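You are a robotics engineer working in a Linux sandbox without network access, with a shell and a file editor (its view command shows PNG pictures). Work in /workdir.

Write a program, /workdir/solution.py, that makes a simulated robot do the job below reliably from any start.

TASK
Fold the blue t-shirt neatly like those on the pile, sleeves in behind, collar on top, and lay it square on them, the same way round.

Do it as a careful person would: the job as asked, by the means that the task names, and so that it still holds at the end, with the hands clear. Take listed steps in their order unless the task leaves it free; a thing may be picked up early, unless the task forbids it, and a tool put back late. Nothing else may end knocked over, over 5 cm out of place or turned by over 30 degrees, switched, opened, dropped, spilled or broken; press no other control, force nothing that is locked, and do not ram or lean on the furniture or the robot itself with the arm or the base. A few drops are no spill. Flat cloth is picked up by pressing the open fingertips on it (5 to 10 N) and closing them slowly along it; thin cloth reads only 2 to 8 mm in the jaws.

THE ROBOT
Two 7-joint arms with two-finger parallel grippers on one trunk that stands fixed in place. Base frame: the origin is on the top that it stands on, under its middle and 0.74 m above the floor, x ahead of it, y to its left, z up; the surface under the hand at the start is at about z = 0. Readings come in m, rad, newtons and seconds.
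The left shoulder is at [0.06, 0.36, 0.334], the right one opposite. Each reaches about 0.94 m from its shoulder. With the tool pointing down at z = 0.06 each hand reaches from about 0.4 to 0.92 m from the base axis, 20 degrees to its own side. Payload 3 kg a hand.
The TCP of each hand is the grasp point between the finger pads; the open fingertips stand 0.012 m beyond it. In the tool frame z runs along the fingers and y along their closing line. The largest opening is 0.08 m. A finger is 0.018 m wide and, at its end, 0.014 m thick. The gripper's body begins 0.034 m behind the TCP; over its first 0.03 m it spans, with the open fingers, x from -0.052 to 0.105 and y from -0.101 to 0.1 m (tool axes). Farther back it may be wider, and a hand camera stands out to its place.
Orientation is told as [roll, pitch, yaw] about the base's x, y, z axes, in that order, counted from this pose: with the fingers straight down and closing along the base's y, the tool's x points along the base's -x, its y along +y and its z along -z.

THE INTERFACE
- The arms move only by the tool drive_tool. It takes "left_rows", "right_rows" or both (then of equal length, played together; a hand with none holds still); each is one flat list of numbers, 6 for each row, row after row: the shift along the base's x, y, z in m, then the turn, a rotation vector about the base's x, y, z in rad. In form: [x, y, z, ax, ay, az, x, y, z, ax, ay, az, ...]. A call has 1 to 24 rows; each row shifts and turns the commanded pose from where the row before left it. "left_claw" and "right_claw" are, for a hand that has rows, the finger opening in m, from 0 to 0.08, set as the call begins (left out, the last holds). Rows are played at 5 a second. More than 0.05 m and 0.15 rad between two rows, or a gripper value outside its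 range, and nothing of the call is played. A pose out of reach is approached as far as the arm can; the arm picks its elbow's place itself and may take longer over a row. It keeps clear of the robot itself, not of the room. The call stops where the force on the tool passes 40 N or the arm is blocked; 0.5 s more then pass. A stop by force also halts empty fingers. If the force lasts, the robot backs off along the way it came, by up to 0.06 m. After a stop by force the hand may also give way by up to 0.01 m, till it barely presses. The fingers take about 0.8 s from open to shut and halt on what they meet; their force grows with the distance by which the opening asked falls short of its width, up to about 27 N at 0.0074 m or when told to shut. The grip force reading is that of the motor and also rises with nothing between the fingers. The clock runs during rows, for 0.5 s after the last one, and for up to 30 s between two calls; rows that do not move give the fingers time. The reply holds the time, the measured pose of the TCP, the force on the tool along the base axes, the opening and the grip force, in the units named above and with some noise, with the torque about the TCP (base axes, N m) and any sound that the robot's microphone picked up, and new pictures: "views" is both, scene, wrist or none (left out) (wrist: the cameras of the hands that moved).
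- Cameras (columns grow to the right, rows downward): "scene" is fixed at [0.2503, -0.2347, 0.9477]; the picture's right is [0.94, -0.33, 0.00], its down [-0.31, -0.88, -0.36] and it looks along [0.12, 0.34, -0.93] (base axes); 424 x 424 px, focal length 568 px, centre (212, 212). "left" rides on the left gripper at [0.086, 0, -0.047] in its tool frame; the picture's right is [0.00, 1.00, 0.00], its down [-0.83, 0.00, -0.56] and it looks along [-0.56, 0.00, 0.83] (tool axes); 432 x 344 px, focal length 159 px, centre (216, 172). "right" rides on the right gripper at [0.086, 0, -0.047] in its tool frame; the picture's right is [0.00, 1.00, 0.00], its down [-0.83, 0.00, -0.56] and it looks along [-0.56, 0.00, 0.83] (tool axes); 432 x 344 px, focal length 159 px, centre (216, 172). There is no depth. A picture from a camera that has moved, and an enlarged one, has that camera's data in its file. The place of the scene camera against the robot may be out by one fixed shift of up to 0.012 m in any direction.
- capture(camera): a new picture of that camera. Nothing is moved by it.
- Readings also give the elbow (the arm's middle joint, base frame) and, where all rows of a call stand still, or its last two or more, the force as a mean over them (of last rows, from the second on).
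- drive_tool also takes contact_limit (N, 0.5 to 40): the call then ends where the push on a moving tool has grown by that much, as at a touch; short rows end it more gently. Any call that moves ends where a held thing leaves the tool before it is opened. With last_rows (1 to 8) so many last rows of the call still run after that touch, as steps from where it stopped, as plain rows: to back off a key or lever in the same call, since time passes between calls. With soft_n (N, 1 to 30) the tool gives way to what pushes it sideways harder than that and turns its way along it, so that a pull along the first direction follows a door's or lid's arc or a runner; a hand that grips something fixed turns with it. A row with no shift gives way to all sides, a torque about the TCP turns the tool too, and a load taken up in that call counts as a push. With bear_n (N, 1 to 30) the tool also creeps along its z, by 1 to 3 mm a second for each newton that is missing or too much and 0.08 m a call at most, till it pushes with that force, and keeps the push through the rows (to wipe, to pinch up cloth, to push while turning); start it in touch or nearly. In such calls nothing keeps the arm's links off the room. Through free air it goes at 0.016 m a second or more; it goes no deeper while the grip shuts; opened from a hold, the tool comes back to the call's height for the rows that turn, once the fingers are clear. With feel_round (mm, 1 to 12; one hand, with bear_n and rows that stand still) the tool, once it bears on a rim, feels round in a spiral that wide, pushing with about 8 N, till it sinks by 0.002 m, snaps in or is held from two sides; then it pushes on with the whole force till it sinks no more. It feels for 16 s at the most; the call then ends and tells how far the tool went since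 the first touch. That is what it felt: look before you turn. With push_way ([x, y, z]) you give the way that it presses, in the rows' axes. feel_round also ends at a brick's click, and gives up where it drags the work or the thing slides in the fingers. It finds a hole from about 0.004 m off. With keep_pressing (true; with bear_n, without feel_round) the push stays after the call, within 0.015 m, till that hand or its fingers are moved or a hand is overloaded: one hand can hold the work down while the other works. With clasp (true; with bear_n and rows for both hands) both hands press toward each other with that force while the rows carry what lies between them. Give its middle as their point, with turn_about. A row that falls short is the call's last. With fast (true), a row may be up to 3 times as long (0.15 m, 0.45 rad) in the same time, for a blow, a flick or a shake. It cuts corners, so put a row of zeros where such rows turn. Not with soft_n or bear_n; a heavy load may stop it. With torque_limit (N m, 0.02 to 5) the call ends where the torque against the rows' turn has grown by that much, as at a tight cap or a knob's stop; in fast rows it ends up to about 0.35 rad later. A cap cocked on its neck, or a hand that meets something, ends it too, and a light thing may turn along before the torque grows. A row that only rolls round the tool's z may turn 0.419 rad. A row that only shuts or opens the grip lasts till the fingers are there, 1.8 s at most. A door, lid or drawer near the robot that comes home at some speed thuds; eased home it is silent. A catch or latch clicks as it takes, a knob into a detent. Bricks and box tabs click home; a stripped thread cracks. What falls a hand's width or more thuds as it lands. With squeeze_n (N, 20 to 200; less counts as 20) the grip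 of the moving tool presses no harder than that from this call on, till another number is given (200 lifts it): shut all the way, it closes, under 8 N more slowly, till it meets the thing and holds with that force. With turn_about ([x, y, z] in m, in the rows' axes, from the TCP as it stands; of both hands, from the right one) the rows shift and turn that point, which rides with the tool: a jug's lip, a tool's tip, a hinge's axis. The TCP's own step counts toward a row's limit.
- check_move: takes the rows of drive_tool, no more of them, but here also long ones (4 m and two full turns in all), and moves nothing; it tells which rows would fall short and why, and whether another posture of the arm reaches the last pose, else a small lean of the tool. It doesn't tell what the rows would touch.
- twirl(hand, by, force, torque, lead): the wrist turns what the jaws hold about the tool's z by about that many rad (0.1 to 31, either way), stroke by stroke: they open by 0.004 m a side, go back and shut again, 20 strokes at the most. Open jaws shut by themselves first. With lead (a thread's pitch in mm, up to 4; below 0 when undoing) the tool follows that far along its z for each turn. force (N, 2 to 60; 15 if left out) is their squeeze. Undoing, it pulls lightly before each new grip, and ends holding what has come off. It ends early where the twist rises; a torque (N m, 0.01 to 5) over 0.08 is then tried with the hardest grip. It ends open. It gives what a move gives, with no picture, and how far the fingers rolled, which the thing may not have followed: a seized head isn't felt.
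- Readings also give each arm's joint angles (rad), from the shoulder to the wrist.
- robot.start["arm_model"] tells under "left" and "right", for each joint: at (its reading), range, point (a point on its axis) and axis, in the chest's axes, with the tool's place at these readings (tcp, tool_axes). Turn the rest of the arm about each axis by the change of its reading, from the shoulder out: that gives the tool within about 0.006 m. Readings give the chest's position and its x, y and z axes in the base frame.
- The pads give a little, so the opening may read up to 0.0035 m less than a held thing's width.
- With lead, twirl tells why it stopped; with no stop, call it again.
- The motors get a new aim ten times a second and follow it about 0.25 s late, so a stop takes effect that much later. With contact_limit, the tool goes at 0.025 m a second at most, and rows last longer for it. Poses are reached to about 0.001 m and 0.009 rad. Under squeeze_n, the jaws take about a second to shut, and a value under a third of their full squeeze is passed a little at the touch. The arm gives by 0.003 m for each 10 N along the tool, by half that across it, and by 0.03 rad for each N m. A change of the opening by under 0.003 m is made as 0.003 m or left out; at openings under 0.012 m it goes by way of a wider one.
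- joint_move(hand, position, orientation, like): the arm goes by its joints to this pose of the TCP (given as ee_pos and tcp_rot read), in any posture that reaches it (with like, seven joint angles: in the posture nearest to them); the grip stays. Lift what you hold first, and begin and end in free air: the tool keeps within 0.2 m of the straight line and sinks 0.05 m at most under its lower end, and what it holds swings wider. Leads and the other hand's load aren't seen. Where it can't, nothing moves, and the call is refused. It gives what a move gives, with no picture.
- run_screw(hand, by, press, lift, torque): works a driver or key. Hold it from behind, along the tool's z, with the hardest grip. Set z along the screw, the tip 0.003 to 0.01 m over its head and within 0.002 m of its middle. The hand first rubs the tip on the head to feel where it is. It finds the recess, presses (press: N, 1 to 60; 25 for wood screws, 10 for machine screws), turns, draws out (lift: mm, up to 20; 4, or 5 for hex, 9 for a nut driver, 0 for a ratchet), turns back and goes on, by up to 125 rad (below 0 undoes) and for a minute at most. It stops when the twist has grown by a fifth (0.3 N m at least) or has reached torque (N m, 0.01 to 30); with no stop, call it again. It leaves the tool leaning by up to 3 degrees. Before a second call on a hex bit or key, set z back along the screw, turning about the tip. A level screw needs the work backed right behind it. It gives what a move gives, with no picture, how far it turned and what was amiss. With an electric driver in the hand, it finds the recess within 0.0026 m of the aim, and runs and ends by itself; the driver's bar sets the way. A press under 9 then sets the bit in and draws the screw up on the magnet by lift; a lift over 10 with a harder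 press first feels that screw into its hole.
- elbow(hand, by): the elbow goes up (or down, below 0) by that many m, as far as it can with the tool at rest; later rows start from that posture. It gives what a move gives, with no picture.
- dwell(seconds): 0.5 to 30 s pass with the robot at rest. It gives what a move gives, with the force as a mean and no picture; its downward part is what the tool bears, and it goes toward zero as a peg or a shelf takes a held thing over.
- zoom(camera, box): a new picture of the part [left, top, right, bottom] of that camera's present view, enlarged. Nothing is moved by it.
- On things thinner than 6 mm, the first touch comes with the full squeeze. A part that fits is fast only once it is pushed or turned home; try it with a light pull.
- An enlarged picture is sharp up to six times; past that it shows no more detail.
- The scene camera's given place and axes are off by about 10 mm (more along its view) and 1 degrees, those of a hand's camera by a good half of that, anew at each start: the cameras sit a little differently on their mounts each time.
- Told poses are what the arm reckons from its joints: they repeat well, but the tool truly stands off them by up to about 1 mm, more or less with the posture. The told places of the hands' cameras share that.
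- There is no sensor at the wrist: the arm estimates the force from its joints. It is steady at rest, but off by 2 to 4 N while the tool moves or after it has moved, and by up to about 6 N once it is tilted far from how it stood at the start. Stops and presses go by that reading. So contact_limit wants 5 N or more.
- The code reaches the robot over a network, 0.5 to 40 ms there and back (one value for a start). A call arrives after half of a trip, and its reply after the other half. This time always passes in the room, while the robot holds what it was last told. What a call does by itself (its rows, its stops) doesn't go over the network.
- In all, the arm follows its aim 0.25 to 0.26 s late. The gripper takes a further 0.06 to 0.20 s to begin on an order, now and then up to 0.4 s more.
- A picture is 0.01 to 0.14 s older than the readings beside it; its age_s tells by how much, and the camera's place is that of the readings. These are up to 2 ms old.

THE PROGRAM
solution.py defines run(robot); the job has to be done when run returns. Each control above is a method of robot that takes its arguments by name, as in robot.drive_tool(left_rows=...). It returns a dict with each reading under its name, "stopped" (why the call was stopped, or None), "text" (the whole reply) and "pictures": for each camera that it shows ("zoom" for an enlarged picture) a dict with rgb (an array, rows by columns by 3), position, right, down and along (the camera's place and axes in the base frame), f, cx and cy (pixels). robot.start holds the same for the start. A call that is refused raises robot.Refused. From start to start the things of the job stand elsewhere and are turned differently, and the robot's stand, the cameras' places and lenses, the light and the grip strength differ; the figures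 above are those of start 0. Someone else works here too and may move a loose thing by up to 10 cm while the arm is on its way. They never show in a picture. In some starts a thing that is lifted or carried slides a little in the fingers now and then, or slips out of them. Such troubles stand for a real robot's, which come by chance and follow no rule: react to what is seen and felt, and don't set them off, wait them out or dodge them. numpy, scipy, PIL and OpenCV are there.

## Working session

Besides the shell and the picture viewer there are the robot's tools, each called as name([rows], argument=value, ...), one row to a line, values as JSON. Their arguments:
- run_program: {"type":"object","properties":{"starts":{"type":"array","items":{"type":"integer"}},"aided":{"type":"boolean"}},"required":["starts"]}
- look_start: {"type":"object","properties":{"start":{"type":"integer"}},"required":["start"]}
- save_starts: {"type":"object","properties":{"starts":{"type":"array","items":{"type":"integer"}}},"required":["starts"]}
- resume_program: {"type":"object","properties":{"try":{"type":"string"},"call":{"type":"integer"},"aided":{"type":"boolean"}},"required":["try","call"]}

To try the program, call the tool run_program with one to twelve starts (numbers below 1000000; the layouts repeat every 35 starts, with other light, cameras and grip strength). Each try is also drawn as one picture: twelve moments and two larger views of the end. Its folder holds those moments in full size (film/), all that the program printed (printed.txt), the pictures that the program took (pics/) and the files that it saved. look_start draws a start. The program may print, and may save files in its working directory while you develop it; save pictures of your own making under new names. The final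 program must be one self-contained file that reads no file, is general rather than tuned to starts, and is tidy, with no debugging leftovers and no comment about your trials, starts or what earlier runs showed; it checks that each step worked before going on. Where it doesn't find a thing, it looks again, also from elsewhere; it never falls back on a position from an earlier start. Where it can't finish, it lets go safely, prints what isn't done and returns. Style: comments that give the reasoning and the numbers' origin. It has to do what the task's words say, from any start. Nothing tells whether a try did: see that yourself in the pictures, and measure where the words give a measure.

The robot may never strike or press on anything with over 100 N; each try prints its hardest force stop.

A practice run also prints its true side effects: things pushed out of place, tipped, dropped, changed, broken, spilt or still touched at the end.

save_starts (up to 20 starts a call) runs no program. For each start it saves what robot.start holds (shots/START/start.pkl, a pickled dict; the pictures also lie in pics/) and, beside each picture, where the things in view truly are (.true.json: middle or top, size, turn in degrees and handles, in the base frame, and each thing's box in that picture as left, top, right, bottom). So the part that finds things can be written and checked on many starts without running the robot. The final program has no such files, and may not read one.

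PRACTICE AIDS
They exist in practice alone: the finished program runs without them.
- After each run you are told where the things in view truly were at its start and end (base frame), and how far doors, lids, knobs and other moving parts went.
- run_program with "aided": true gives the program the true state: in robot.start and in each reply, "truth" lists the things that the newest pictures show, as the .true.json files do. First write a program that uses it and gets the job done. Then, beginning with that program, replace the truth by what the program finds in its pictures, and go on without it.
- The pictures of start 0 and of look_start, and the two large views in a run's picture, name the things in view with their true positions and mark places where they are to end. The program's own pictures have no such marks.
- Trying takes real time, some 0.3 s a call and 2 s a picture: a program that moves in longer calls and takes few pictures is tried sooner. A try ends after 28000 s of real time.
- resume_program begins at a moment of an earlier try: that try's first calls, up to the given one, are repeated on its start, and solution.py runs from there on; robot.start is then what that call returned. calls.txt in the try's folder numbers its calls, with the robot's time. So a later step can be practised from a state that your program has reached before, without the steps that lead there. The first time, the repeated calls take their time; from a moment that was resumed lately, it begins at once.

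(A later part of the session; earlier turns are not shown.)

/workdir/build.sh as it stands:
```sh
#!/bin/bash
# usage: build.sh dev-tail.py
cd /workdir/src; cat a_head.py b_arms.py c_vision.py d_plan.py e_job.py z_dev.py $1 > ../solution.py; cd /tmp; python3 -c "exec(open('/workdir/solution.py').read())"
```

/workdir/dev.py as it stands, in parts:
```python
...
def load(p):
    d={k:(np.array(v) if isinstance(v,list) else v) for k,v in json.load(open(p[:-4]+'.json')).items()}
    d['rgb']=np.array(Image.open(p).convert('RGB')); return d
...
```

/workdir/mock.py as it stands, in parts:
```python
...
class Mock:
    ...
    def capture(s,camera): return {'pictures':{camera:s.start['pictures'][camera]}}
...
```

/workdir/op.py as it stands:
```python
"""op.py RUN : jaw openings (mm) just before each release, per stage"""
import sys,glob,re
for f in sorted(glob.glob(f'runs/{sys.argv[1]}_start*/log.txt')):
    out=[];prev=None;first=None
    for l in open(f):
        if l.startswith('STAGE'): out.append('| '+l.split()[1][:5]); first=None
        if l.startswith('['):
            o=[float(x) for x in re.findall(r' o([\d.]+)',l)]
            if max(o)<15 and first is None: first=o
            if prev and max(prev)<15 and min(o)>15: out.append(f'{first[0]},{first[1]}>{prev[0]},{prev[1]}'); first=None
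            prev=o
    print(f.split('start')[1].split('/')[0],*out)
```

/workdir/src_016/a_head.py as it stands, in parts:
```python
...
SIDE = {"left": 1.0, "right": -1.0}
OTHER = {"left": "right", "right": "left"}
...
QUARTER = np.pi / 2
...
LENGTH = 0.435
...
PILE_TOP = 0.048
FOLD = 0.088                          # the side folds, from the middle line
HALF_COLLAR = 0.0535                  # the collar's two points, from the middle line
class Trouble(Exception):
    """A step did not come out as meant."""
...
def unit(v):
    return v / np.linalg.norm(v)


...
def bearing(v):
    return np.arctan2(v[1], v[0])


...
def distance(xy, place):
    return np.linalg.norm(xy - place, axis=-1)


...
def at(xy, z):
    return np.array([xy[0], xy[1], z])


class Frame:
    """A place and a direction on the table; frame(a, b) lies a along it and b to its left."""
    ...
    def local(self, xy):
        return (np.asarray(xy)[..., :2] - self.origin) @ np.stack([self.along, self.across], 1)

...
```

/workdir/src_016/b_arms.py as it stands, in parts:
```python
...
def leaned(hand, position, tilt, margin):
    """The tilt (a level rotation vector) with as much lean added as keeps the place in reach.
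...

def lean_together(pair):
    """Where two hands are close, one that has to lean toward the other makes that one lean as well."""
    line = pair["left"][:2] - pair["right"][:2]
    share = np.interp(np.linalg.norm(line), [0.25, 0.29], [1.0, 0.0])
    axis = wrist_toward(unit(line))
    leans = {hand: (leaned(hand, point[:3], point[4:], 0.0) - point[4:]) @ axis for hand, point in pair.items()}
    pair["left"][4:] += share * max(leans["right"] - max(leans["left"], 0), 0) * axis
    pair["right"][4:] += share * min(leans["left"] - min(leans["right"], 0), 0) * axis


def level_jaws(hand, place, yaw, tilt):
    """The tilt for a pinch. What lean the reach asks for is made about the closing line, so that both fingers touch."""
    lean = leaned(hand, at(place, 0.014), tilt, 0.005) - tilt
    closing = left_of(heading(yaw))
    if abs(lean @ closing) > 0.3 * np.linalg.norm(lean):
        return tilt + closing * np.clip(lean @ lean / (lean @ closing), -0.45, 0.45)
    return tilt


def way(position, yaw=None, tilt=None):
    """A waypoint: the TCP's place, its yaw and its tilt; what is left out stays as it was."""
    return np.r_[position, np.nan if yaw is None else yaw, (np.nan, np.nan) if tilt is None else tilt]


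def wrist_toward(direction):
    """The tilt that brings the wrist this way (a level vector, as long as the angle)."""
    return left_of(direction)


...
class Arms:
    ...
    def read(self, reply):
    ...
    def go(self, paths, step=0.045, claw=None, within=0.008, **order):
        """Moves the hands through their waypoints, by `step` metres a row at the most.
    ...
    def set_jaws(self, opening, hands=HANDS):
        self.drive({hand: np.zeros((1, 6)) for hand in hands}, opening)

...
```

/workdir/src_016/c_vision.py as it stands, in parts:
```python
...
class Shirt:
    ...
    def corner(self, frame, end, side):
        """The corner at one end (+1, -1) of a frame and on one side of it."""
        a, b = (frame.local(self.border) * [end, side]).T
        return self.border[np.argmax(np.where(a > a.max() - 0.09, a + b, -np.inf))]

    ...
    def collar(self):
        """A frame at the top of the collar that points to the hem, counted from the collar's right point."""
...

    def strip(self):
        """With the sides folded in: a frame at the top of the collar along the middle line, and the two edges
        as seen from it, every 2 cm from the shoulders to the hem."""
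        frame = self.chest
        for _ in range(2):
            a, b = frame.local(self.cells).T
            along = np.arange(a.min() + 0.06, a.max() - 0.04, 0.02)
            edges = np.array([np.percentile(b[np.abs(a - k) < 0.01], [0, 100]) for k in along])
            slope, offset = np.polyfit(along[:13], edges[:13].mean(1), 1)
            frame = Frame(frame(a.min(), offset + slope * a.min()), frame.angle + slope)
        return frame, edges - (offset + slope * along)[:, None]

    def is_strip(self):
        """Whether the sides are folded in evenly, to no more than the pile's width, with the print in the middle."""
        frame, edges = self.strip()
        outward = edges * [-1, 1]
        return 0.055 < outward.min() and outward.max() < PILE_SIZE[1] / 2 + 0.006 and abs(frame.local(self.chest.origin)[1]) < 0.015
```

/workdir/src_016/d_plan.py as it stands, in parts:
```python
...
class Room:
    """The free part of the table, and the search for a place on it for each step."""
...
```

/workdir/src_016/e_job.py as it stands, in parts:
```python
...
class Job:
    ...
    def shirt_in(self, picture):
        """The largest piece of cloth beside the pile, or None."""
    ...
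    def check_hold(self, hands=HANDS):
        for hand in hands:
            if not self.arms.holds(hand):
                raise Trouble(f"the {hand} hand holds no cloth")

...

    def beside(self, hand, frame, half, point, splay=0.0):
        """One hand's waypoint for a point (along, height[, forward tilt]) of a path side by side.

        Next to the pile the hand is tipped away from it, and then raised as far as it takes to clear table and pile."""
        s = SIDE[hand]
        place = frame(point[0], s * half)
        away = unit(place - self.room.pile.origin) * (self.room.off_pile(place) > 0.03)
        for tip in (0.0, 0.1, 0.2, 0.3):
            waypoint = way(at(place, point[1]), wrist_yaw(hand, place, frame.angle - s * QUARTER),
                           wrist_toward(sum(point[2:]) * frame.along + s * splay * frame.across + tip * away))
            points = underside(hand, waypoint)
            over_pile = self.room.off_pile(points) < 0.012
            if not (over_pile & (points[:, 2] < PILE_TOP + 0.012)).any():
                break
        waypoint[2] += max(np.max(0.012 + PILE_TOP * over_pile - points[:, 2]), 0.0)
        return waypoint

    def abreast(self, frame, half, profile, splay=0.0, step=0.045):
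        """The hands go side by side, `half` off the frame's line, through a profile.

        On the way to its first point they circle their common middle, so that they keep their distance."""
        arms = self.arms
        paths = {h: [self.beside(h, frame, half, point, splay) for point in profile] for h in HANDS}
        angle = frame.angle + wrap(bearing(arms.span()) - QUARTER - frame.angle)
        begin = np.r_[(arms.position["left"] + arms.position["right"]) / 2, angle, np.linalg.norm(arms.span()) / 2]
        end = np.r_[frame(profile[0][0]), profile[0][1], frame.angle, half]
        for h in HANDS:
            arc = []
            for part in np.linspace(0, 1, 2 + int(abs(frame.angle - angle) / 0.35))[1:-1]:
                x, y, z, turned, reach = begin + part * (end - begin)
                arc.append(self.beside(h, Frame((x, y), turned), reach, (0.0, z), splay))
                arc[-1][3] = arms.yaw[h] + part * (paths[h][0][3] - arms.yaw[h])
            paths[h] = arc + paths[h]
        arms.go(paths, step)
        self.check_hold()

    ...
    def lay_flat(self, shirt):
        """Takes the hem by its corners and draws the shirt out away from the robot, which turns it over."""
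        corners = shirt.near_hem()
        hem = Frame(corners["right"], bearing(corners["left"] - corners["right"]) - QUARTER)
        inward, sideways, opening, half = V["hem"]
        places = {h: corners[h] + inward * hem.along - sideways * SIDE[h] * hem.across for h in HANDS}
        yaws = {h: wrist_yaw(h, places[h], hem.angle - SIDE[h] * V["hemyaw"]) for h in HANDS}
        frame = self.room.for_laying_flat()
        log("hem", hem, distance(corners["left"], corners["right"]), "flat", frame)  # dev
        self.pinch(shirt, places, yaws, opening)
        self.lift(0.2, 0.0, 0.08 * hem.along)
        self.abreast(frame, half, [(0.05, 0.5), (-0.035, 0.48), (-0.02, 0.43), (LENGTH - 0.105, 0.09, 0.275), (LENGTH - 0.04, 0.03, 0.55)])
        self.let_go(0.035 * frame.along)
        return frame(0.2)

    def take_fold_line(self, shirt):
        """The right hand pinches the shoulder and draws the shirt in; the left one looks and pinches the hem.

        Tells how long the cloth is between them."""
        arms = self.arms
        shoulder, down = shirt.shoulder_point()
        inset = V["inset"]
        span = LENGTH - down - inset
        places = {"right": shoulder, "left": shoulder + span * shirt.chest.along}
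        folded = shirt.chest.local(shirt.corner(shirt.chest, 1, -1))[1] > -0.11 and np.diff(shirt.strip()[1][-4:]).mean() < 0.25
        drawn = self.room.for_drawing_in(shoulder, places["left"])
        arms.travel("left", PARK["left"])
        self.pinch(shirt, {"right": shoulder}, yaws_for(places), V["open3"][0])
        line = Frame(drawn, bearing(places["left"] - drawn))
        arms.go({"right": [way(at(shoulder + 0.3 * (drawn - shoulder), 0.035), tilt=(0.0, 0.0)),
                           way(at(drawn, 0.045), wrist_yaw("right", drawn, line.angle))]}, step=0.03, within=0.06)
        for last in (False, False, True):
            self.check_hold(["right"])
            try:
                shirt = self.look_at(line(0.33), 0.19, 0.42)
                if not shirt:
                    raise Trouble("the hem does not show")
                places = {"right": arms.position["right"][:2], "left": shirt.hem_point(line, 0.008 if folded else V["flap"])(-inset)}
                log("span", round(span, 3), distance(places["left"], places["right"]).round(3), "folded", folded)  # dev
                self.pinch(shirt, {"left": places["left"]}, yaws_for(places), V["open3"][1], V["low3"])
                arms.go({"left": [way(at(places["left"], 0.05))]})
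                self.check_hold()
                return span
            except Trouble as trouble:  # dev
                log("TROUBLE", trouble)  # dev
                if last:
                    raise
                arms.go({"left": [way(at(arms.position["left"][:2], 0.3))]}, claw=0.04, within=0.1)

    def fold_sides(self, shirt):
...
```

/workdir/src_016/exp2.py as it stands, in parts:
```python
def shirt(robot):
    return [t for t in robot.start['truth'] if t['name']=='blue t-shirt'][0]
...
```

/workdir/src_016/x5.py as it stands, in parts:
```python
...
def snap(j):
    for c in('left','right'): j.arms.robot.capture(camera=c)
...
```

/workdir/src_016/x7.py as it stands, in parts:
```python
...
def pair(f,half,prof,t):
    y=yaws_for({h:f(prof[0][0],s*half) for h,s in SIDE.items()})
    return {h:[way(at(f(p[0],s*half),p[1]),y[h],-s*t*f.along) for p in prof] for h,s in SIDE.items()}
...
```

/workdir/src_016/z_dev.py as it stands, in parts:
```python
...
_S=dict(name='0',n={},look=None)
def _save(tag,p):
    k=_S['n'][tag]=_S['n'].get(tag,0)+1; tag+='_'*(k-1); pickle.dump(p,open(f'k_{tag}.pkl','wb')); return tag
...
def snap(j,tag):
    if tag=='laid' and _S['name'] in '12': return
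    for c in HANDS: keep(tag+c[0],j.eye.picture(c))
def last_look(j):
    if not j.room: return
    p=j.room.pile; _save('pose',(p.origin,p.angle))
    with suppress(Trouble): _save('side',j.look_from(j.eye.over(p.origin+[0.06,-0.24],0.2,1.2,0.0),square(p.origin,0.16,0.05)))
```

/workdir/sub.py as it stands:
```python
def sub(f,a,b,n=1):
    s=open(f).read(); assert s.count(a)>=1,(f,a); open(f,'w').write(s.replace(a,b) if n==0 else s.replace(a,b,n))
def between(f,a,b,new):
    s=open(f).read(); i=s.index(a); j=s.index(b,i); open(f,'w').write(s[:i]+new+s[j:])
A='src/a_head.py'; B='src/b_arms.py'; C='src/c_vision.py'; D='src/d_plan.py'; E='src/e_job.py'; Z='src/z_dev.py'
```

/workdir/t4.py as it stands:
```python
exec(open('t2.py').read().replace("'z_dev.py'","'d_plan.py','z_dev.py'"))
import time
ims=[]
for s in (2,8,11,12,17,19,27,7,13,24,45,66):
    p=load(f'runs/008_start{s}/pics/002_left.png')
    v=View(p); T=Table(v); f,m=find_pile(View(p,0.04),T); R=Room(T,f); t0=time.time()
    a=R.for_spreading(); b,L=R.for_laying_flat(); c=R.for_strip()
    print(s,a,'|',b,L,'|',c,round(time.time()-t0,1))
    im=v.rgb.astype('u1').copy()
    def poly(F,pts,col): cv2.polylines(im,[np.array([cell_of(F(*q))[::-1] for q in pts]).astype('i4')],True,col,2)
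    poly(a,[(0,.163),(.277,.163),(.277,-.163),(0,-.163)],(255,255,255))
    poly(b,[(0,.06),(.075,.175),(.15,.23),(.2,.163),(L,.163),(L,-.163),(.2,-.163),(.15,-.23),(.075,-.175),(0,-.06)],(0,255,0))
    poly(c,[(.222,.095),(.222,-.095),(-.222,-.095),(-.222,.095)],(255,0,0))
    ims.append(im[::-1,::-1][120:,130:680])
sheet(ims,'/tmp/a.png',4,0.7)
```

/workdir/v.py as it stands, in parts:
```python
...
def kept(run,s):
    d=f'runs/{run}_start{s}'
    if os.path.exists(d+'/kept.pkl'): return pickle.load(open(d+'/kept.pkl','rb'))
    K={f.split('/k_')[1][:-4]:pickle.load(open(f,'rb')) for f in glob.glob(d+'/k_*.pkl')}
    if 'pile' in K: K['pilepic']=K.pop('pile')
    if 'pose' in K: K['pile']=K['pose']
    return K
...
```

View /tmp/a.png

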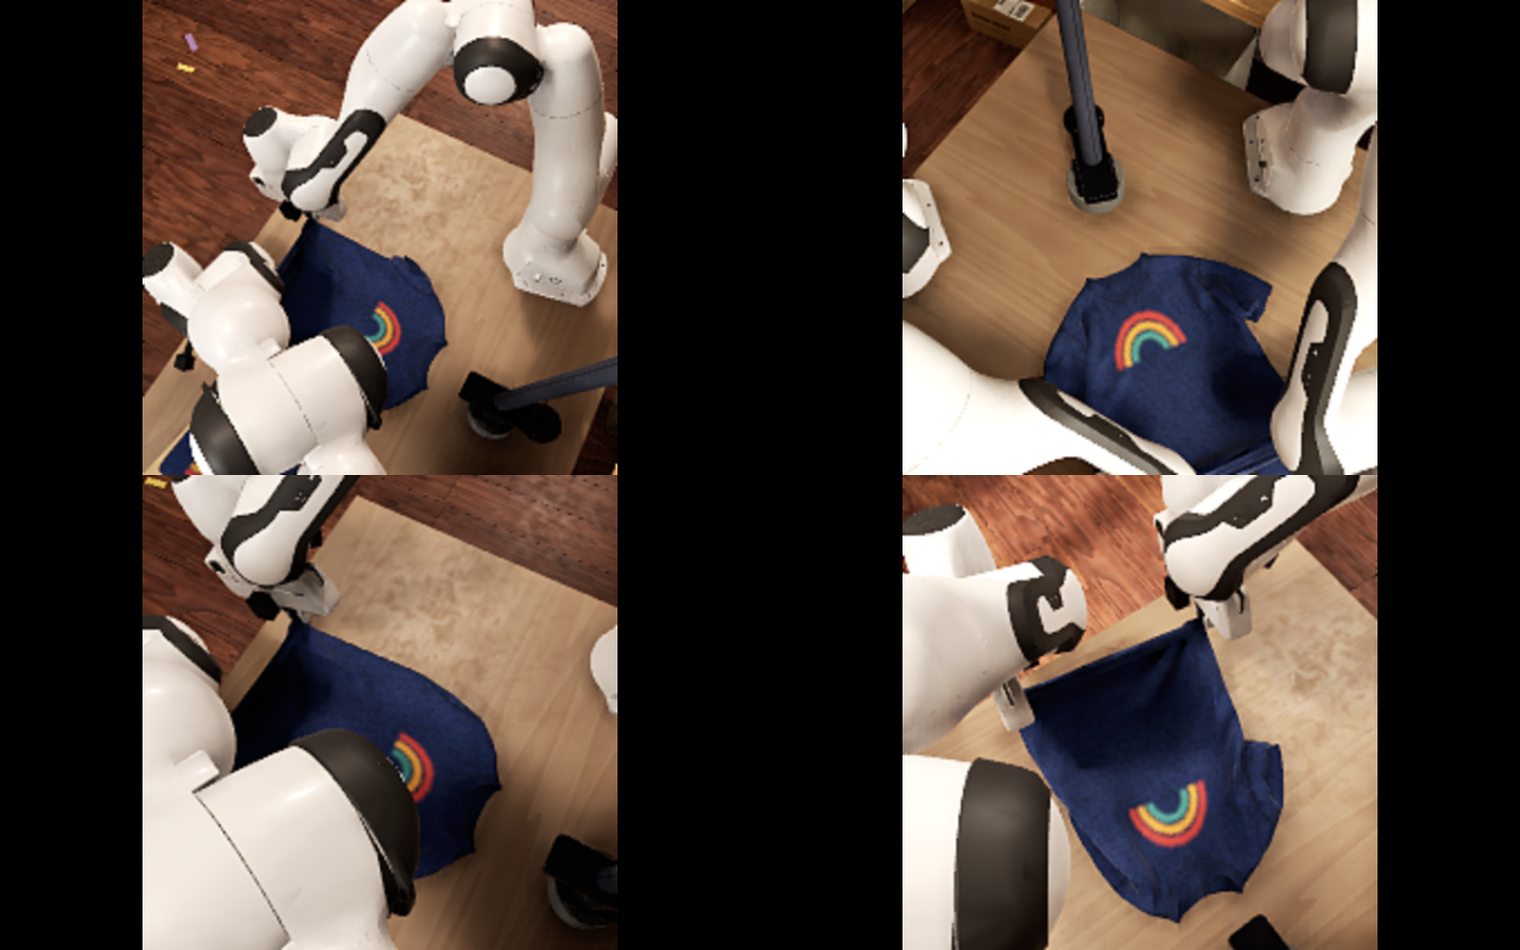

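```bash
cd /workdir; cat > /tmp/e.py <<'EOF'
from sub import *
sub(A,'FOLD = 0.088 ','FOLD = 0.085 ')
between(B,'def lean_together','def level_jaws','''def lean_together(pair):
    """Where two hands are close, the lean that one needs is shared: toward the other one, which must give way,
    and forward or back, or the cloth between them would be twisted."""
    line = unit(pair["left"][:2] - pair["right"][:2])
    share = np.interp(distance(pair["left"][:2], pair["right"][:2]), [0.25, 0.29], [1.0, 0.0])
    needs = {hand: leaned(hand, point[:3], point[4:], 0.0) - point[4:] for hand, point in pair.items()}
    forward = max((need @ line for need in needs.values()), key=abs)
    for hand, point in pair.items():
        outward = SIDE[hand] * wrist_toward(line)
        pushed = max(needs[OTHER[hand]] @ outward - max(needs[hand] @ outward, 0), 0)
        point[4:] += share * (pushed * outward + (forward - needs[hand] @ line) * line)


''')
between(C,'    def strip(self):','    def is_strip','''    def strip(self):
        """With the sides folded in: a frame at the top of the collar along the middle line, and the two edges
        as seen from it, every 2 cm from the shoulders to the hem. A sleeve's tip that peeps out is left out."""
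        frame = self.chest
        for _ in range(2):
            a, b = frame.local(self.cells).T
            along = np.arange(a.min() + 0.04, a.max() - 0.05, 0.02)
            edges = np.array([np.percentile(b[np.abs(a - k) < 0.005], [0, 100]) for k in along])
            edges = ndimage.grey_opening(edges * [-1, 1], size=(5, 1), mode="nearest") * [-1, 1]
            slope, offset = np.polyfit(along, edges.mean(1), 1)
            frame = Frame(frame(a.min(), offset + slope * a.min()), frame.angle + slope)
        return frame, edges - (offset + slope * along)[:, None]

''')
sub(E,'def beside(self, hand, frame, half, point, splay=0.0):','def beside(self, hand, frame, half, point, splay=0.0, toe=QUARTER):')
sub(E,'frame.angle - s * QUARTER),\n','frame.angle - s * toe),\n')
sub(E,'def abreast(self, frame, half, profile, splay=0.0, step=0.045):','def abreast(self, frame, half, profile, splay=0.0, step=0.045, toe=QUARTER):')
sub(E,'self.beside(h, frame, half, point, splay) for point','self.beside(h, frame, half, point, splay, toe) for point')
sub(E,'''        self.abreast(frame, half, [(0.05, 0.5), (-0.035, 0.48), (-0.02, 0.43), (LENGTH - 0.105, 0.09, 0.275), (LENGTH - 0.04, 0.03, 0.55)])
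''','''        self.abreast(frame, half, [(0.05, 0.5), (-0.035, 0.48)], toe=V["toe"])
        snap(self, "hang")  # dev
        self.abreast(frame, half, [(-0.02, 0.43), (LENGTH - 0.105, 0.09, 0.275), (LENGTH - 0.04, 0.03, 0.55)], toe=V["toe"])
''')
between(E,'        inset = V["inset"]','        drawn = self','''        places = {"right": shoulder, "left": shoulder + (LENGTH - down - 0.03) * shirt.chest.along}
        folded = self.done[self.fold_sides] and shirt.chest.local(shirt.corner(shirt.chest, 1, -1))[1] > -0.11
''')
sub(E,'for last in (False, False, True):','for inset in V["insets"]:')
sub(E,'round(span, 3), distance','round(LENGTH - down - inset, 3), distance')
sub(E,'''                arms.go({"left": [way(at(places["left"], 0.05))]})
                self.check_hold()
                return span
''','''                if arms.opening["left"] < 0.0026 and inset != V["insets"][-1]:
                    raise Trouble("only one layer of the hem is caught")
                arms.go({"left": [way(at(places["left"], 0.05))]})
                self.check_hold()
                return LENGTH - down - inset
''')
sub(E,'                if last:\n','                if inset == V["insets"][-1]:\n')
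sub(E,'''                arms.go({"left": [way(at(arms.position["left"][:2], 0.3))]}, claw=0.04, within=0.1)
''','''                arms.set_jaws(0.05, ["left"])
                arms.go({"left": [way(at(arms.position["left"][:2], 0.3))]}, within=0.1)
''')
sub(Z,"if tag=='laid' and _S['name'] in '12': return","if tag=='laid' and _S['name'] in '1': return")
sub(Z,"    with suppress(Trouble): _save('side'","""    r=j.robot.capture(camera='left')
    if 'truth' in r: _save('truth',r['truth'])
    with suppress(Trouble): _save('side'""")
EOF
python3 /tmp/e.py
cat > src/x10.py <<'EOF'
LOW=lambda w:[(0.025-w,0.115,0.15),(-0.11,0.065,0.4),(-0.07,0.045,0.4),(0.0,0.033,0.3)]
V=dict(hem=(0.014,0.014,0.04,0.151),hemyaw=0.785,toe=QUARTER,flap=0.079,width=0.169,taut=0.01,clay=LOW,insets=(0.035,0.05,0.06),open3=(0.04,0.05),low3=0.0135,tries=2)
P=dict(toe=0.785,hem=(0.014,0.014,0.04,0.149)); Q=dict(hem=(0.008,0.012,0.034,0.15)); R=dict(toe=0.785,hem=(0.009,0.013,0.036,0.149))
V.update([P,Q,R][(START//35)%3])
EOF
./build.sh x10.py; cat mock2.py | head -60; python3 - <<'EOF'
import json
L=json.load(open('/workdir/layouts.json')); print(type(L), list(L.items())[0] if isinstance(L,dict) else L[0])
T=json.load(open('/workdir/tables.json')); print(T if len(str(T))<2000 else str(T)[:2000])
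EOF
```

```text
exec(open('mock.py').read().split("if __name__")[0])
import glob,pickle,time
def jm(s,hand,position,orientation,like): s.r[hand+"_ee_pos"]=position; s.r[hand+"_tcp_rot"]=orientation; return dict(s.r)
Mock.joint_move=jm
for run_,s in(('013',135),('013',132)):
    os.chdir('/workdir'); m=Mock(30); ov=load(f'runs/{run_}_start{s}/pics/002_left.png'); K=pickle.load(open(f'runs/{run_}_start{s}/kept.pkl','rb'))
    os.makedirs('/tmp/mk',exist_ok=True); os.chdir('/tmp/mk')
    pics=[ov]*6+[K[t] for t in('heap','s1','flat','flat2','strip','end','end','end')]
    lf=Job.look_from
    def look(j,*a,**k):
        lf(j,*a,**k); return pics.pop(0)
    Job.look_from=look; Job.has_moved=lambda *a:False; cal=Eye.calibrate; Eye.calibrate=lambda *a:0
    t=time.time(); run(m); print(time.time()-t,m.t,len(pics)); Job.look_from=lf
<class 'dict'> ('0', {'pile': [0.382, 0.271, 0.15707963267948966], 'heap': [0.331, -0.024], 'neck': [0.239, -0.029]})
{'11': [0.416, -0.785, 0.848], '12': [0.42, -0.785, 0.848], '13': [0.516, 0.0, 0.564], '17': [0.408, -0.803, 0.848], '19': [0.468, -0.785, 0.304], '2': [0.42, -0.785, 0.848], '24': [0.616, 0.0, 0.66], '27': [0.412, -0.785, 0.848], '10': [0.624, 0.0, 0.524], '31': [0.568, 0.0, 0.496], '7': [0.608, -0.017, 0.72], '8': [0.416, -0.785, 0.848], '5': [0.624, 0.0, 0.54], '15': [0.624, -0.017, 0.492], '20': [0.632, 0.0, 0.544], '30': [0.62, 0.017, 0.616], '33': [0.612, -0.017, 0.512], '4': [0.62, -0.017, 0.436], '28': [0.568, 0.0, 0.492], '1': [0.624, -0.017, 0.584], '3': [0.576, 0.0, 0.492], '6': [0.616, 0.017, 0.556], '9': [0.568, 0.0, 0.512], '14': [0.572, 0.0, 0.564]}
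```

```bash
cd /workdir; python3 - <<'EOF'
from sub import *
sub(C,'''            edges = ndimage.grey_opening(edges * [-1, 1], size=(5, 1), mode="nearest") * [-1, 1]
            slope, offset = np.polyfit(along, edges.mean(1), 1)
''','''            smooth = ndimage.grey_opening(edges * [-1, 1], size=(5, 1), mode="nearest") * [-1, 1]
            slope, offset = np.polyfit(along, smooth.mean(1), 1)
''')
sub(C,"A sleeve's tip that peeps out is left out.","A sleeve's tip that peeps out does not shift the line.")
EOF
./build.sh x10.py; : > /tmp/log.txt; python3 mock2.py; grep "TROUBLE\|^strip\|^span" /tmp/log.txt | cut -c1-200
cat > t25.py <<'EOF'
exec(open('v.py').read().split("if __name__")[0])
exec(open('src/e_job.py').read().split('def run(')[0])
run=sys.argv[1]
for d in sorted(glob.glob(f'runs/{run}_start*')):
    s=d.split('start')[1]; K=kept(run,s)
    if 'strip' not in K or 'pile' not in K: continue
    j=Job.__new__(Job); j.room=Room(type('T',(),dict(beyond=lambda s,x:np.zeros(np.shape(x)[:-1])))(),Frame(*K['pile']))
    sh=j.shirt_in(K['strip']); f,e=sh.strip(); m=K['strip']['marks']; F=Frame(m.mean(0),bearing(m[0]-m[1])-QUARTER)
    print(s,'dang',np.degrees(f.angle-F.angle).round(1),'pinch',f.local(F.origin).round(3),'print',f.local(sh.chest.origin).round(3),'collar',f.local(sh.collar().origin).round(3),sh.is_strip(),'L',(f.local(sh.cells)[:,0].max()).round(3),'w',np.diff(e).ravel()[[0,3,6,9,12,-1]].round(3))
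EOF
python3 t25.py 016
```

```text
[241, 66, 367, 181]
[151, 60, 309, 218]
[138, 112, 276, 250]
[98, 4, 296, 202]
[114, 75, 228, 189]
[78, 0, 356, 244]
[105, 0, 355, 206]
[82, 0, 357, 244]
[118, 0, 316, 198]
[86, 0, 359, 239]
[97, 0, 310, 221]
[95, 0, 311, 221]
[160, 55, 432, 285]
The shirt lies folded on the pile.
3.3551154136657715 84.40000000000006 0
[216, 101, 330, 206]
[187, 35, 362, 200]
[165, 148, 304, 286]
[46, 59, 245, 257]
[84, 107, 199, 221]
[88, 0, 358, 242]
[80, 0, 356, 244]
[76, 0, 353, 245]
[109, 0, 320, 221]
[89, 0, 358, 241]
[92, 0, 319, 226]
[89, 0, 321, 228]
[160, 55, 432, 285]
Not done: it sticks out over the pile by 0.033 m; it lies off the pile's middle; it lies askew
3.4108645915985107 83.60000000000007 0
span 0.359 0.359 folded 0
strip at (0.370, -0.100) at 45 deg half 0.184
strip (0.236, -0.284) at 49 deg print [ 0.121 -0.001] edges [-0.093  0.086] [-0.087  0.087] [-0.085  0.086] [-0.084  0.086] [-0.084  0.086] [-0.084  0.083] pile (0.439, 0.277) at -3 deg
span 0.366 0.377 folded 0
strip at (0.310, -0.080) at 50 deg half 0.188
strip (0.189, -0.273) at 60 deg print [0.114 0.003] edges [-0.092  0.084] [-0.083  0.085] [-0.084  0.084] [-0.083  0.085] [-0.082  0.086] [-0.085  0.085] pile (0.527, 0.182) at -39 deg
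176 dang -0.3 pinch [ 0.226 -0.   ] print [0.129 0.001] collar [0.003 0.012] True L 0.439 w [0.155 0.155 0.154 0.16  0.162 0.163]
177 dang -1.5 pinch [ 0.226 -0.   ] print [0.126 0.003] collar [0.001 0.006] True L 0.439 w [0.142 0.146 0.14  0.14  0.143 0.146]
178 dang -0.7 pinch [0.227 0.001] print [ 0.126 -0.001] collar [ 0.001 -0.002] True L 0.44 w [0.161 0.157 0.158 0.159 0.16  0.152]
179 dang -1.1 pinch [0.227 0.   ] print [0.127 0.004] collar [0.001 0.001] True L 0.441 w [0.149 0.155 0.154 0.159 0.161 0.168]
181 dang -1.3 pinch [0.227 0.002] print [0.126 0.   ] collar [0.001 0.009] True L 0.428 w [0.156 0.158 0.157 0.158 0.154 0.137]
182 dang -1.2 pinch [0.227 0.002] print [0.135 0.013] collar [0.01  0.003] True L 0.453 w [0.155 0.16  0.152 0.152 0.153 0.155]
184 dang -0.8 pinch [ 0.226 -0.   ] print [0.116 0.01 ] collar [-0.002 -0.005] True L 0.432 w [0.133 0.148 0.142 0.146 0.151 0.161]
188 dang -0.4 pinch [0.226 0.001] print [0.128 0.004] collar [0.    0.003] True L 0.442 w [0.165 0.161 0.159 0.164 0.169 0.177]
193 dang -0.6 pinch [0.225 0.001] print [ 0.126 -0.004] collar [0.    0.002] True L 0.444 w [0.167 0.168 0.166 0.171 0.172 0.169]
194 dang -0.9 pinch [0.227 0.001] print [0.123 0.004] collar [0.003 0.004] True L 0.434 w [0.151 0.148 0.146 0.144 0.144 0.153]
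206 dang -0.6 pinch [0.227 0.001] print [0.131 0.006] collar [0.004 0.015] True L 0.453 w [0.156 0.157 0.152 0.155 0.156 0.16 ]
```

run_program(starts=[1051,1063,1052,1055,1091,1103,1104,1095,1148,1127,1132,1140], aided=true)

```text
start 1051: the program ran to its end; ended at 172 s after 124 calls; force stops 0; side effects: none; picture: runs/017_start1051/film.png
truly, at the start (base frame, m): blue t-shirt middle [0.404, -0.037, 0.035], its own corners (two of the hem, then the upper outer ends) [[0.478, -0.054, 0.002], [0.41, -0.044, 0.001], [0.37, 0.064, 0.001], [0.445, -0.13, 0.001]], the middle of its top edge [0.321, 0.002, 0.002], 21% lying open; folded blue t-shirt middle [0.384, 0.317, 0.037], turned 117.0 degrees
truly, at the end (base frame, m): blue t-shirt middle [0.392, 0.324, 0.066], its own corners (two of the hem, then the upper outer ends) [[0.355, 0.251, 0.064], [0.305, 0.343, 0.052], [0.371, 0.243, 0.075], [0.338, 0.339, 0.075]], the middle of its top edge [0.29, 0.295, 0.057], 24% lying open; folded blue t-shirt middle [0.384, 0.317, 0.037], turned 117.0 degrees; folded blue t-shirt middle [0.372, 0.322, 0.016], turned 115.0 degrees; t-shirt board middle [0.376, 0.317, 0.003], turned 116.0 degrees
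The shirt lies folded on the pile.

start 1063: the program ran to its end; ended at 185 s after 124 calls; force stops 0; side effects: none; picture: runs/017_start1063/film.png
truly, at the start (base frame, m): blue t-shirt middle [0.22, -0.005, 0.035], its own corners (two of the hem, then the upper outer ends) [[0.295, 0.002, 0.002], [0.227, -0.009, 0.001], [0.156, 0.081, 0.001], [0.288, -0.08, 0.001]], the middle of its top edge [0.129, 0.007, 0.002], 21% lying open; folded blue t-shirt middle [0.315, 0.309, 0.037], turned 107.0 degrees
truly, at the end (base frame, m): blue t-shirt middle [0.315, 0.308, 0.062], its own corners (two of the hem, then the upper outer ends) [[0.234, 0.244, 0.057], [0.202, 0.348, 0.06], [0.28, 0.275, 0.062], [0.251, 0.325, 0.06]], the middle of its top edge [0.221, 0.281, 0.059], 27% lying open; folded blue t-shirt middle [0.316, 0.309, 0.037], turned 107.0 degrees; folded blue t-shirt middle [0.302, 0.309, 0.016], turned 104.0 degrees; t-shirt board middle [0.308, 0.31, 0.003], turned 105.0 degrees
The shirt lies folded on the pile.

start 1052: the program ran to its end; ended at 183 s after 124 calls; force stops 0; side effects: none; picture: runs/017_start1052/film.png
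truly, at the start (base frame, m): blue t-shirt middle [0.253, 0.055, 0.035], its own corners (two of the hem, then the upper outer ends) [[0.287, -0.012, 0.002], [0.251, 0.047, 0.001], [0.309, 0.146, 0.001], [0.208, -0.035, 0.001]], the middle of its top edge [0.23, 0.145, 0.002], 21% lying open; folded blue t-shirt middle [0.549, 0.193, 0.037], turned 42.0 degrees; folded blue t-shirt middle [0.549, 0.208, 0.016], turned 40.0 degrees; t-shirt board middle [0.547, 0.2, 0.003], turned 41.0 degrees
truly, at the end (base frame, m): blue t-shirt middle [0.554, 0.194, 0.064], its own corners (two of the hem, then the upper outer ends) [[0.466, 0.214, 0.064], [0.571, 0.327, 0.048], [0.522, 0.205, 0.068], [0.53, 0.289, 0.056]], the middle of its top edge [0.507, 0.287, 0.05], 27% lying open; folded blue t-shirt middle [0.549, 0.193, 0.037], turned 42.0 degrees; folded blue t-shirt middle [0.549, 0.208, 0.016], turned 40.0 degrees; t-shirt board middle [0.547, 0.2, 0.003], turned 41.0 degrees
Not done: it lies askew

start 1055: the program ran to its end; ended at 174 s after 124 calls; force stops 0; side effects: none; picture: runs/017_start1055/film.png
truly, at the start (base frame, m): blue t-shirt middle [0.341, 0.055, 0.035], its own corners (two of the hem, then the upper outer ends) [[0.411, 0.028, 0.002], [0.346, 0.048, 0.001], [0.323, 0.161, 0.001], [0.368, -0.042, 0.001]], the middle of its top edge [0.265, 0.107, 0.002], 21% lying open; folded blue t-shirt middle [0.473, 0.316, 0.037], turned 91.0 degrees; folded blue t-shirt middle [0.462, 0.324, 0.016], turned 88.0 degrees; t-shirt board middle [0.466, 0.319, 0.003], turned 90.0 degrees
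truly, at the end (base frame, m): blue t-shirt middle [0.483, 0.322, 0.063], its own corners (two of the hem, then the upper outer ends) [[0.421, 0.229, 0.071], [0.425, 0.404, 0.051], [0.406, 0.337, 0.066], [0.423, 0.352, 0.076]], the middle of its top edge [0.381, 0.328, 0.049], 28% lying open; folded blue t-shirt middle [0.473, 0.316, 0.037], turned 91.0 degrees; folded blue t-shirt middle [0.462, 0.324, 0.016], turned 88.0 degrees; t-shirt board middle [0.466, 0.319, 0.003], turned 90.0 degrees
Not done: it sticks out over the pile by 0.024 m

start 1091: the program ran to its end; ended at 169 s after 124 calls; force stops 0; side effects: none; picture: runs/017_start1091/film.png
truly, at the start (base frame, m): blue t-shirt middle [0.368, -0.027, 0.035], its own corners (two of the hem, then the upper outer ends) [[0.442, -0.013, 0.002], [0.377, -0.031, 0.001], [0.296, 0.052, 0.001], [0.443, -0.095, 0.001]], the middle of its top edge [0.276, -0.024, 0.002], 21% lying open; folded blue t-shirt middle [0.381, 0.334, 0.037], turned 80.0 degrees; t-shirt board middle [0.375, 0.338, 0.003], turned 79.0 degrees
truly, at the end (base frame, m): blue t-shirt middle [0.378, 0.332, 0.064], its own corners (two of the hem, then the upper outer ends) [[0.288, 0.297, 0.049], [0.308, 0.357, 0.053], [0.329, 0.31, 0.062], [0.34, 0.391, 0.07]], the middle of its top edge [0.269, 0.363, 0.046], 26% lying open; folded blue t-shirt middle [0.381, 0.334, 0.037], turned 80.0 degrees; folded blue t-shirt middle [0.373, 0.348, 0.016], turned 78.0 degrees; t-shirt board middle [0.375, 0.338, 0.003], turned 79.0 degrees
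The shirt lies folded on the pile.

start 1103: the program ran to its end; ended at 186 s after 126 calls; force stops 0; side effects: none; picture: runs/017_start1103/film.png
truly, at the start (base frame, m): blue t-shirt middle [0.307, 0.126, 0.035], its own corners (two of the hem, then the upper outer ends) [[0.381, 0.11, 0.002], [0.313, 0.12, 0.001], [0.273, 0.227, 0.001], [0.349, 0.034, 0.001]], the middle of its top edge [0.224, 0.165, 0.002], 21% lying open; folded blue t-shirt middle [0.398, 0.466, 0.037], turned 106.0 degrees; folded blue t-shirt middle [0.385, 0.466, 0.016], turned 103.0 degrees; t-shirt board middle [0.39, 0.468, 0.003], turned 105.0 degrees
truly, at the end (base frame, m): blue t-shirt middle [0.411, 0.468, 0.063], its own corners (two of the hem, then the upper outer ends) [[0.348, 0.383, 0.056], [0.318, 0.496, 0.06], [0.372, 0.426, 0.059], [0.332, 0.499, 0.07]], the middle of its top edge [0.31, 0.432, 0.049], 27% lying open; folded blue t-shirt middle [0.398, 0.466, 0.037], turned 106.0 degrees; folded blue t-shirt middle [0.385, 0.466, 0.016], turned 103.0 degrees; t-shirt board middle [0.39, 0.468, 0.003], turned 105.0 degrees
The shirt lies folded on the pile.

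start 1104: the program ran to its end; ended at 221 s after 155 calls; force stops 0; side effects: none; picture: runs/017_start1104/film.png
truly, at the start (base frame, m): blue t-shirt middle [0.333, 0.074, 0.035], its own corners (two of the hem, then the upper outer ends) [[0.401, 0.042, 0.002], [0.337, 0.066, 0.001], [0.321, 0.18, 0.001], [0.354, -0.025, 0.001]], the middle of its top edge [0.26, 0.13, 0.002], 21% lying open; folded blue t-shirt middle [0.583, 0.197, 0.037], turned 57.0 degrees; folded blue t-shirt middle [0.572, 0.206, 0.016], turned 54.0 degrees; t-shirt board middle [0.579, 0.204, 0.003], turned 56.0 degrees
truly, at the end (base frame, m): blue t-shirt middle [0.589, 0.198, 0.061], its own corners (two of the hem, then the upper outer ends) [[0.525, 0.242, 0.054], [0.545, 0.291, 0.057], [0.552, 0.222, 0.059], [0.586, 0.287, 0.065]], the middle of its top edge [0.488, 0.249, 0.049], 26% lying open; folded blue t-shirt middle [0.583, 0.197, 0.037], turned 57.0 degrees; folded blue t-shirt middle [0.572, 0.206, 0.016], turned 54.0 degrees; t-shirt board middle [0.579, 0.204, 0.003], turned 56.0 degrees
The shirt lies folded on the pile.

start 1095: the program ran to its end; ended at 177 s after 124 calls; force stops 0; side effects: none; picture: runs/017_start1095/film.png
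truly, at the start (base frame, m): blue t-shirt middle [0.404, 0.07, 0.035], its own corners (two of the hem, then the upper outer ends) [[0.478, 0.061, 0.002], [0.41, 0.064, 0.001], [0.36, 0.168, 0.001], [0.453, -0.018, 0.001]], the middle of its top edge [0.317, 0.101, 0.002], 21% lying open; folded blue t-shirt middle [0.426, 0.331, 0.037], turned 101.0 degrees; folded blue t-shirt middle [0.412, 0.331, 0.016], turned 99.0 degrees; t-shirt board middle [0.419, 0.333, 0.003], turned 100.0 degrees
truly, at the end (base frame, m): blue t-shirt middle [0.43, 0.313, 0.063], its own corners (two of the hem, then the upper outer ends) [[0.346, 0.257, 0.054], [0.327, 0.346, 0.058], [0.409, 0.258, 0.064], [0.39, 0.351, 0.065]], the middle of its top edge [0.328, 0.296, 0.049], 26% lying open; folded blue t-shirt middle [0.423, 0.31, 0.037], turned 102.0 degrees; folded blue t-shirt middle [0.409, 0.309, 0.016], turned 99.0 degrees; t-shirt board middle [0.415, 0.312, 0.003], turned 101.0 degrees
The shirt lies folded on the pile.

start 1148: the program ran to its end; ended at 224 s after 155 calls; force stops 0; side effects: none; picture: runs/017_start1148/film.png
truly, at the start (base frame, m): blue t-shirt middle [0.344, 0.121, 0.035], its own corners (two of the hem, then the upper outer ends) [[0.419, 0.126, 0.002], [0.351, 0.116, 0.001], [0.282, 0.208, 0.001], [0.41, 0.044, 0.001]], the middle of its top edge [0.253, 0.135, 0.002], 21% lying open; folded blue t-shirt middle [0.376, 0.408, 0.037], turned 65.0 degrees; t-shirt board middle [0.371, 0.414, 0.003], turned 64.0 degrees
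truly, at the end (base frame, m): blue t-shirt middle [0.379, 0.404, 0.064], its own corners (two of the hem, then the upper outer ends) [[0.284, 0.402, 0.053], [0.33, 0.505, 0.049], [0.355, 0.445, 0.06], [0.356, 0.487, 0.071]], the middle of its top edge [0.292, 0.45, 0.051], 26% lying open; folded blue t-shirt middle [0.376, 0.408, 0.037], turned 65.0 degrees; folded blue t-shirt middle [0.371, 0.415, 0.016], turned 62.0 degrees; t-shirt board middle [0.371, 0.414, 0.003], turned 64.0 degrees
Not done: it lies askew

start 1127: the program ran to its end; ended at 170 s after 124 calls; force stops 0; side effects: none; picture: runs/017_start1127/film.png
truly, at the start (base frame, m): blue t-shirt middle [0.391, -0.215, 0.035], its own corners (two of the hem, then the upper outer ends) [[0.466, -0.216, 0.002], [0.398, -0.22, 0.001], [0.337, -0.123, 0.001], [0.45, -0.297, 0.001]], the middle of its top edge [0.301, -0.193, 0.002], 21% lying open; folded blue t-shirt middle [0.387, 0.145, 0.037], turned 102.0 degrees; folded blue t-shirt middle [0.374, 0.144, 0.016], turned 100.0 degrees; t-shirt board middle [0.38, 0.147, 0.003], turned 101.0 degrees
truly, at the end (base frame, m): blue t-shirt middle [0.39, 0.15, 0.063], its own corners (two of the hem, then the upper outer ends) [[0.316, 0.112, 0.058], [0.286, 0.209, 0.058], [0.344, 0.11, 0.064], [0.341, 0.198, 0.076]], the middle of its top edge [0.292, 0.136, 0.054], 26% lying open; folded blue t-shirt middle [0.387, 0.145, 0.037], turned 102.0 degrees; folded blue t-shirt middle [0.374, 0.144, 0.016], turned 100.0 degrees; t-shirt board middle [0.38, 0.147, 0.003], turned 101.0 degrees
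The shirt lies folded on the pile.

start 1132: the program ran to its end; ended at 183 s after 124 calls; force stops 0; side effects: none; picture: runs/017_start1132/film.png
truly, at the start (base frame, m): blue t-shirt middle [0.281, 0.046, 0.035], its own corners (two of the hem, then the upper outer ends) [[0.348, 0.01, 0.002], [0.285, 0.038, 0.001], [0.275, 0.153, 0.001], [0.296, -0.054, 0.001]], the middle of its top edge [0.211, 0.106, 0.002], 21% lying open; folded blue t-shirt middle [0.596, 0.249, 0.037], turned 59.0 degrees; folded blue t-shirt middle [0.586, 0.258, 0.016], turned 56.0 degrees; t-shirt board middle [0.592, 0.256, 0.003], turned 58.0 degrees
truly, at the end (base frame, m): blue t-shirt middle [0.608, 0.244, 0.068], its own corners (two of the hem, then the upper outer ends) [[0.568, 0.249, 0.073], [0.598, 0.325, 0.064], [0.56, 0.222, 0.08], [0.579, 0.312, 0.062]], the middle of its top edge [0.52, 0.302, 0.049], 23% lying open; folded blue t-shirt middle [0.596, 0.249, 0.037], turned 59.0 degrees; folded blue t-shirt middle [0.586, 0.258, 0.016], turned 56.0 degrees; t-shirt board middle [0.592, 0.256, 0.003], turned 58.0 degrees
The shirt lies folded on the pile.

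start 1140: the program ran to its end; ended at 181 s after 124 calls; force stops 0; side effects: none; picture: runs/017_start1140/film.png
truly, at the start (base frame, m): blue t-shirt middle [0.407, 0.053, 0.035], its own corners (two of the hem, then the upper outer ends) [[0.479, 0.032, 0.002], [0.412, 0.046, 0.001], [0.379, 0.156, 0.001], [0.443, -0.042, 0.001]], the middle of its top edge [0.326, 0.097, 0.002], 21% lying open; folded blue t-shirt middle [0.405, 0.317, 0.037], turned 100.0 degrees; folded blue t-shirt middle [0.391, 0.316, 0.016], turned 97.0 degrees; t-shirt board middle [0.398, 0.319, 0.003], turned 99.0 degrees
truly, at the end (base frame, m): blue t-shirt middle [0.407, 0.314, 0.062], its own corners (two of the hem, then the upper outer ends) [[0.331, 0.24, 0.053], [0.305, 0.355, 0.06], [0.369, 0.281, 0.067], [0.331, 0.348, 0.069]], the middle of its top edge [0.305, 0.31, 0.054], 28% lying open; folded blue t-shirt middle [0.405, 0.317, 0.037], turned 100.0 degrees; folded blue t-shirt middle [0.391, 0.316, 0.016], turned 97.0 degrees; t-shirt board middle [0.398, 0.319, 0.003], turned 99.0 degrees
The shirt lies folded on the pile.
```

```bash
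cd /workdir; python3 op.py 017; grep "TROUBLE\|^end\|TEXT\|^pile" runs/017_start*/log.txt | cut -c10-200; grep "^strip (" runs/017_start1095/log.txt; python3 v.py 017 end all 330 4
```

```text
1051 | sprea 3.4,4.6>3.0,4.2 | lay_f 2.3,4.0>2.3,3.6 | fold_ 4.7,3.8>4.2,3.8 | stack 7.0,7.6>6.7,7.0
1052 | sprea 4.1,3.6>3.7,3.5 | lay_f 2.8,3.7>2.5,3.7 | fold_ 5.0,4.2>4.4,4.1 | stack 7.4,5.8>6.8,5.8
1055 | sprea 3.2,3.6>2.8,3.6 | lay_f 3.4,4.0>3.4,4.0 | fold_ 4.0,4.4>3.6,4.2 | stack 6.4,6.2>6.2,5.4
1063 | sprea 4.0,3.4>3.9,3.4 | lay_f 2.9,3.7>2.5,3.6 | fold_ 4.0,4.0>3.9,4.0 | stack 6.1,5.3>5.0,4.6
1091 | sprea 4.0,4.0>3.4,3.7 | lay_f 1.9,4.7>1.9,4.3 | fold_ 4.7,3.7>4.7,3.4 | stack 7.1,7.1>6.8,6.5
1095 | sprea 3.8,3.8>3.5,3.8 | lay_f 2.4,4.3>2.4,4.3 | fold_ 4.3,4.6>4.3,4.6 | stack 7.0,7.0>6.5,6.5
1103 | sprea 4.6,3.8>4.1,3.7 | lay_f 2.6,4.1>2.3,3.8 | fold_ 4.7,4.6>4.4,4.4 | stack 7.4,6.4>6.7,5.5
1104 | sprea 4.0,4.0>4.0,3.6 | lay_f 2.2,4.0>2.2,4.0 | fold_ 3.6,4.3>3.6,4.3 | fold_ 4.0,4.0>3.6,4.0 | stack 7.2,6.8>6.8,6.5
1127 | sprea 5.3,3.6>3.1,3.4 | lay_f 2.2,3.4>2.2,3.4 | fold_ 3.9,4.5>3.9,4.5 | stack 6.7,7.0>6.7,6.7
1132 | sprea 4.2,3.8>4.2,3.8 | lay_f 3.0,4.2>2.7,4.2 | fold_ 6.5,3.8>6.5,3.4 | stack 6.8,6.1>6.5,5.3
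1140 | sprea 4.0,3.6>3.6,3.6 | lay_f 2.4,4.8>2.0,4.8 | fold_ 5.6,3.6>4.4,3.6 | stack 7.6,6.4>6.4,6.4
1148 | sprea 3.9,4.4>3.4,3.9 | lay_f 2.9,3.6>2.6,3.4 | fold_ 6.5,3.4>6.5,3.6 | fold_ 6.2,3.6>5.2,3.6 | stack 7.5,7.8>7.3,7.3
start1051/log.txt:pile (0.373, 0.310) at 28 deg (0.382, 0.318) at 27 deg table 0.6200000000000003 0.0 5
start1051/log.txt:end out 0.007 print 0.005 0.006 -4.0
start1052/log.txt:pile (0.550, 0.186) at -47 deg (0.547, 0.200) at -50 deg table 0.4200000000000001 -45.0 5
start1052/log.txt:end out 0.011 print 0.025 -0.0 -17.0
start1055/log.txt:pile (0.471, 0.325) at 2 deg (0.468, 0.320) at 0 deg table 0.6200000000000003 0.0 5
start1055/log.txt:end out 0.024 print 0.006 -0.003 -5.0
start1063/log.txt:pile (0.312, 0.292) at 17 deg (0.315, 0.313) at 17 deg table 0.5200000000000002 0.0 5
start1063/log.txt:end out 0.009 print 0.011 -0.002 -10.0
start1091/log.txt:pile (0.390, 0.322) at -9 deg (0.381, 0.339) at -9 deg table 0.6200000000000003 0.0 5
start1091/log.txt:end out 0.003 print 0.005 0.0 -2.0
start1095/log.txt:pile (0.425, 0.332) at 12 deg (0.424, 0.333) at 11 deg table 0.6200000000000003 0.0 5
start1095/log.txt:end out 0.003 print 0.011 0.003 -1.0
start1103/log.txt:pile (0.395, 0.450) at 16 deg (0.397, 0.465) at 17 deg table 0.6200000000000003 0.0 5
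start1103/log.txt:   TEXT ['right hand : row 1 (row 1: the arm is stretched; short by 0.021 m and 0.07 rad)']
start1103/log.txt:end out 0.011 print 0.019 -0.007 -2.0
start1104/log.txt:pile (0.577, 0.197) at -32 deg (0.581, 0.205) at -35 deg table 0.47200000000000014 -45.0 5
start1104/log.txt:end out 0.001 print 0.007 -0.012 -7.0
start1127/log.txt:pile (0.383, 0.149) at 14 deg (0.383, 0.154) at 13 deg table 0.6200000000000003 0.0 5
start1127/log.txt:end out 0.012 print 0.014 -0.003 -9.0
start1132/log.txt:pile (0.601, 0.244) at -30 deg (0.593, 0.254) at -33 deg table 0.4200000000000001 -45.0 5
start1132/log.txt:end out 0.003 print 0.011 -0.001 -0.0
start1140/log.txt:pile (0.407, 0.311) at 11 deg (0.403, 0.319) at 10 deg table 0.6200000000000003 0.0 5
start1140/log.txt:end out 0.015 print 0.014 0.001 -6.0
start1148/log.txt:pile (0.380, 0.408) at -24 deg (0.375, 0.412) at -26 deg table 0.5680000000000003 0.0 5
start1148/log.txt:end out 0.007 print 0.01 -0.012 -13.0
strip (0.257, -0.226) at 50 deg print [0.121 0.002] edges [-0.078  0.076] [-0.077  0.076] [-0.075  0.078] [-0.077  0.082] [-0.081  0.083] [-0.084  0.082] pile (0.420, 0.310) at 11 deg
```

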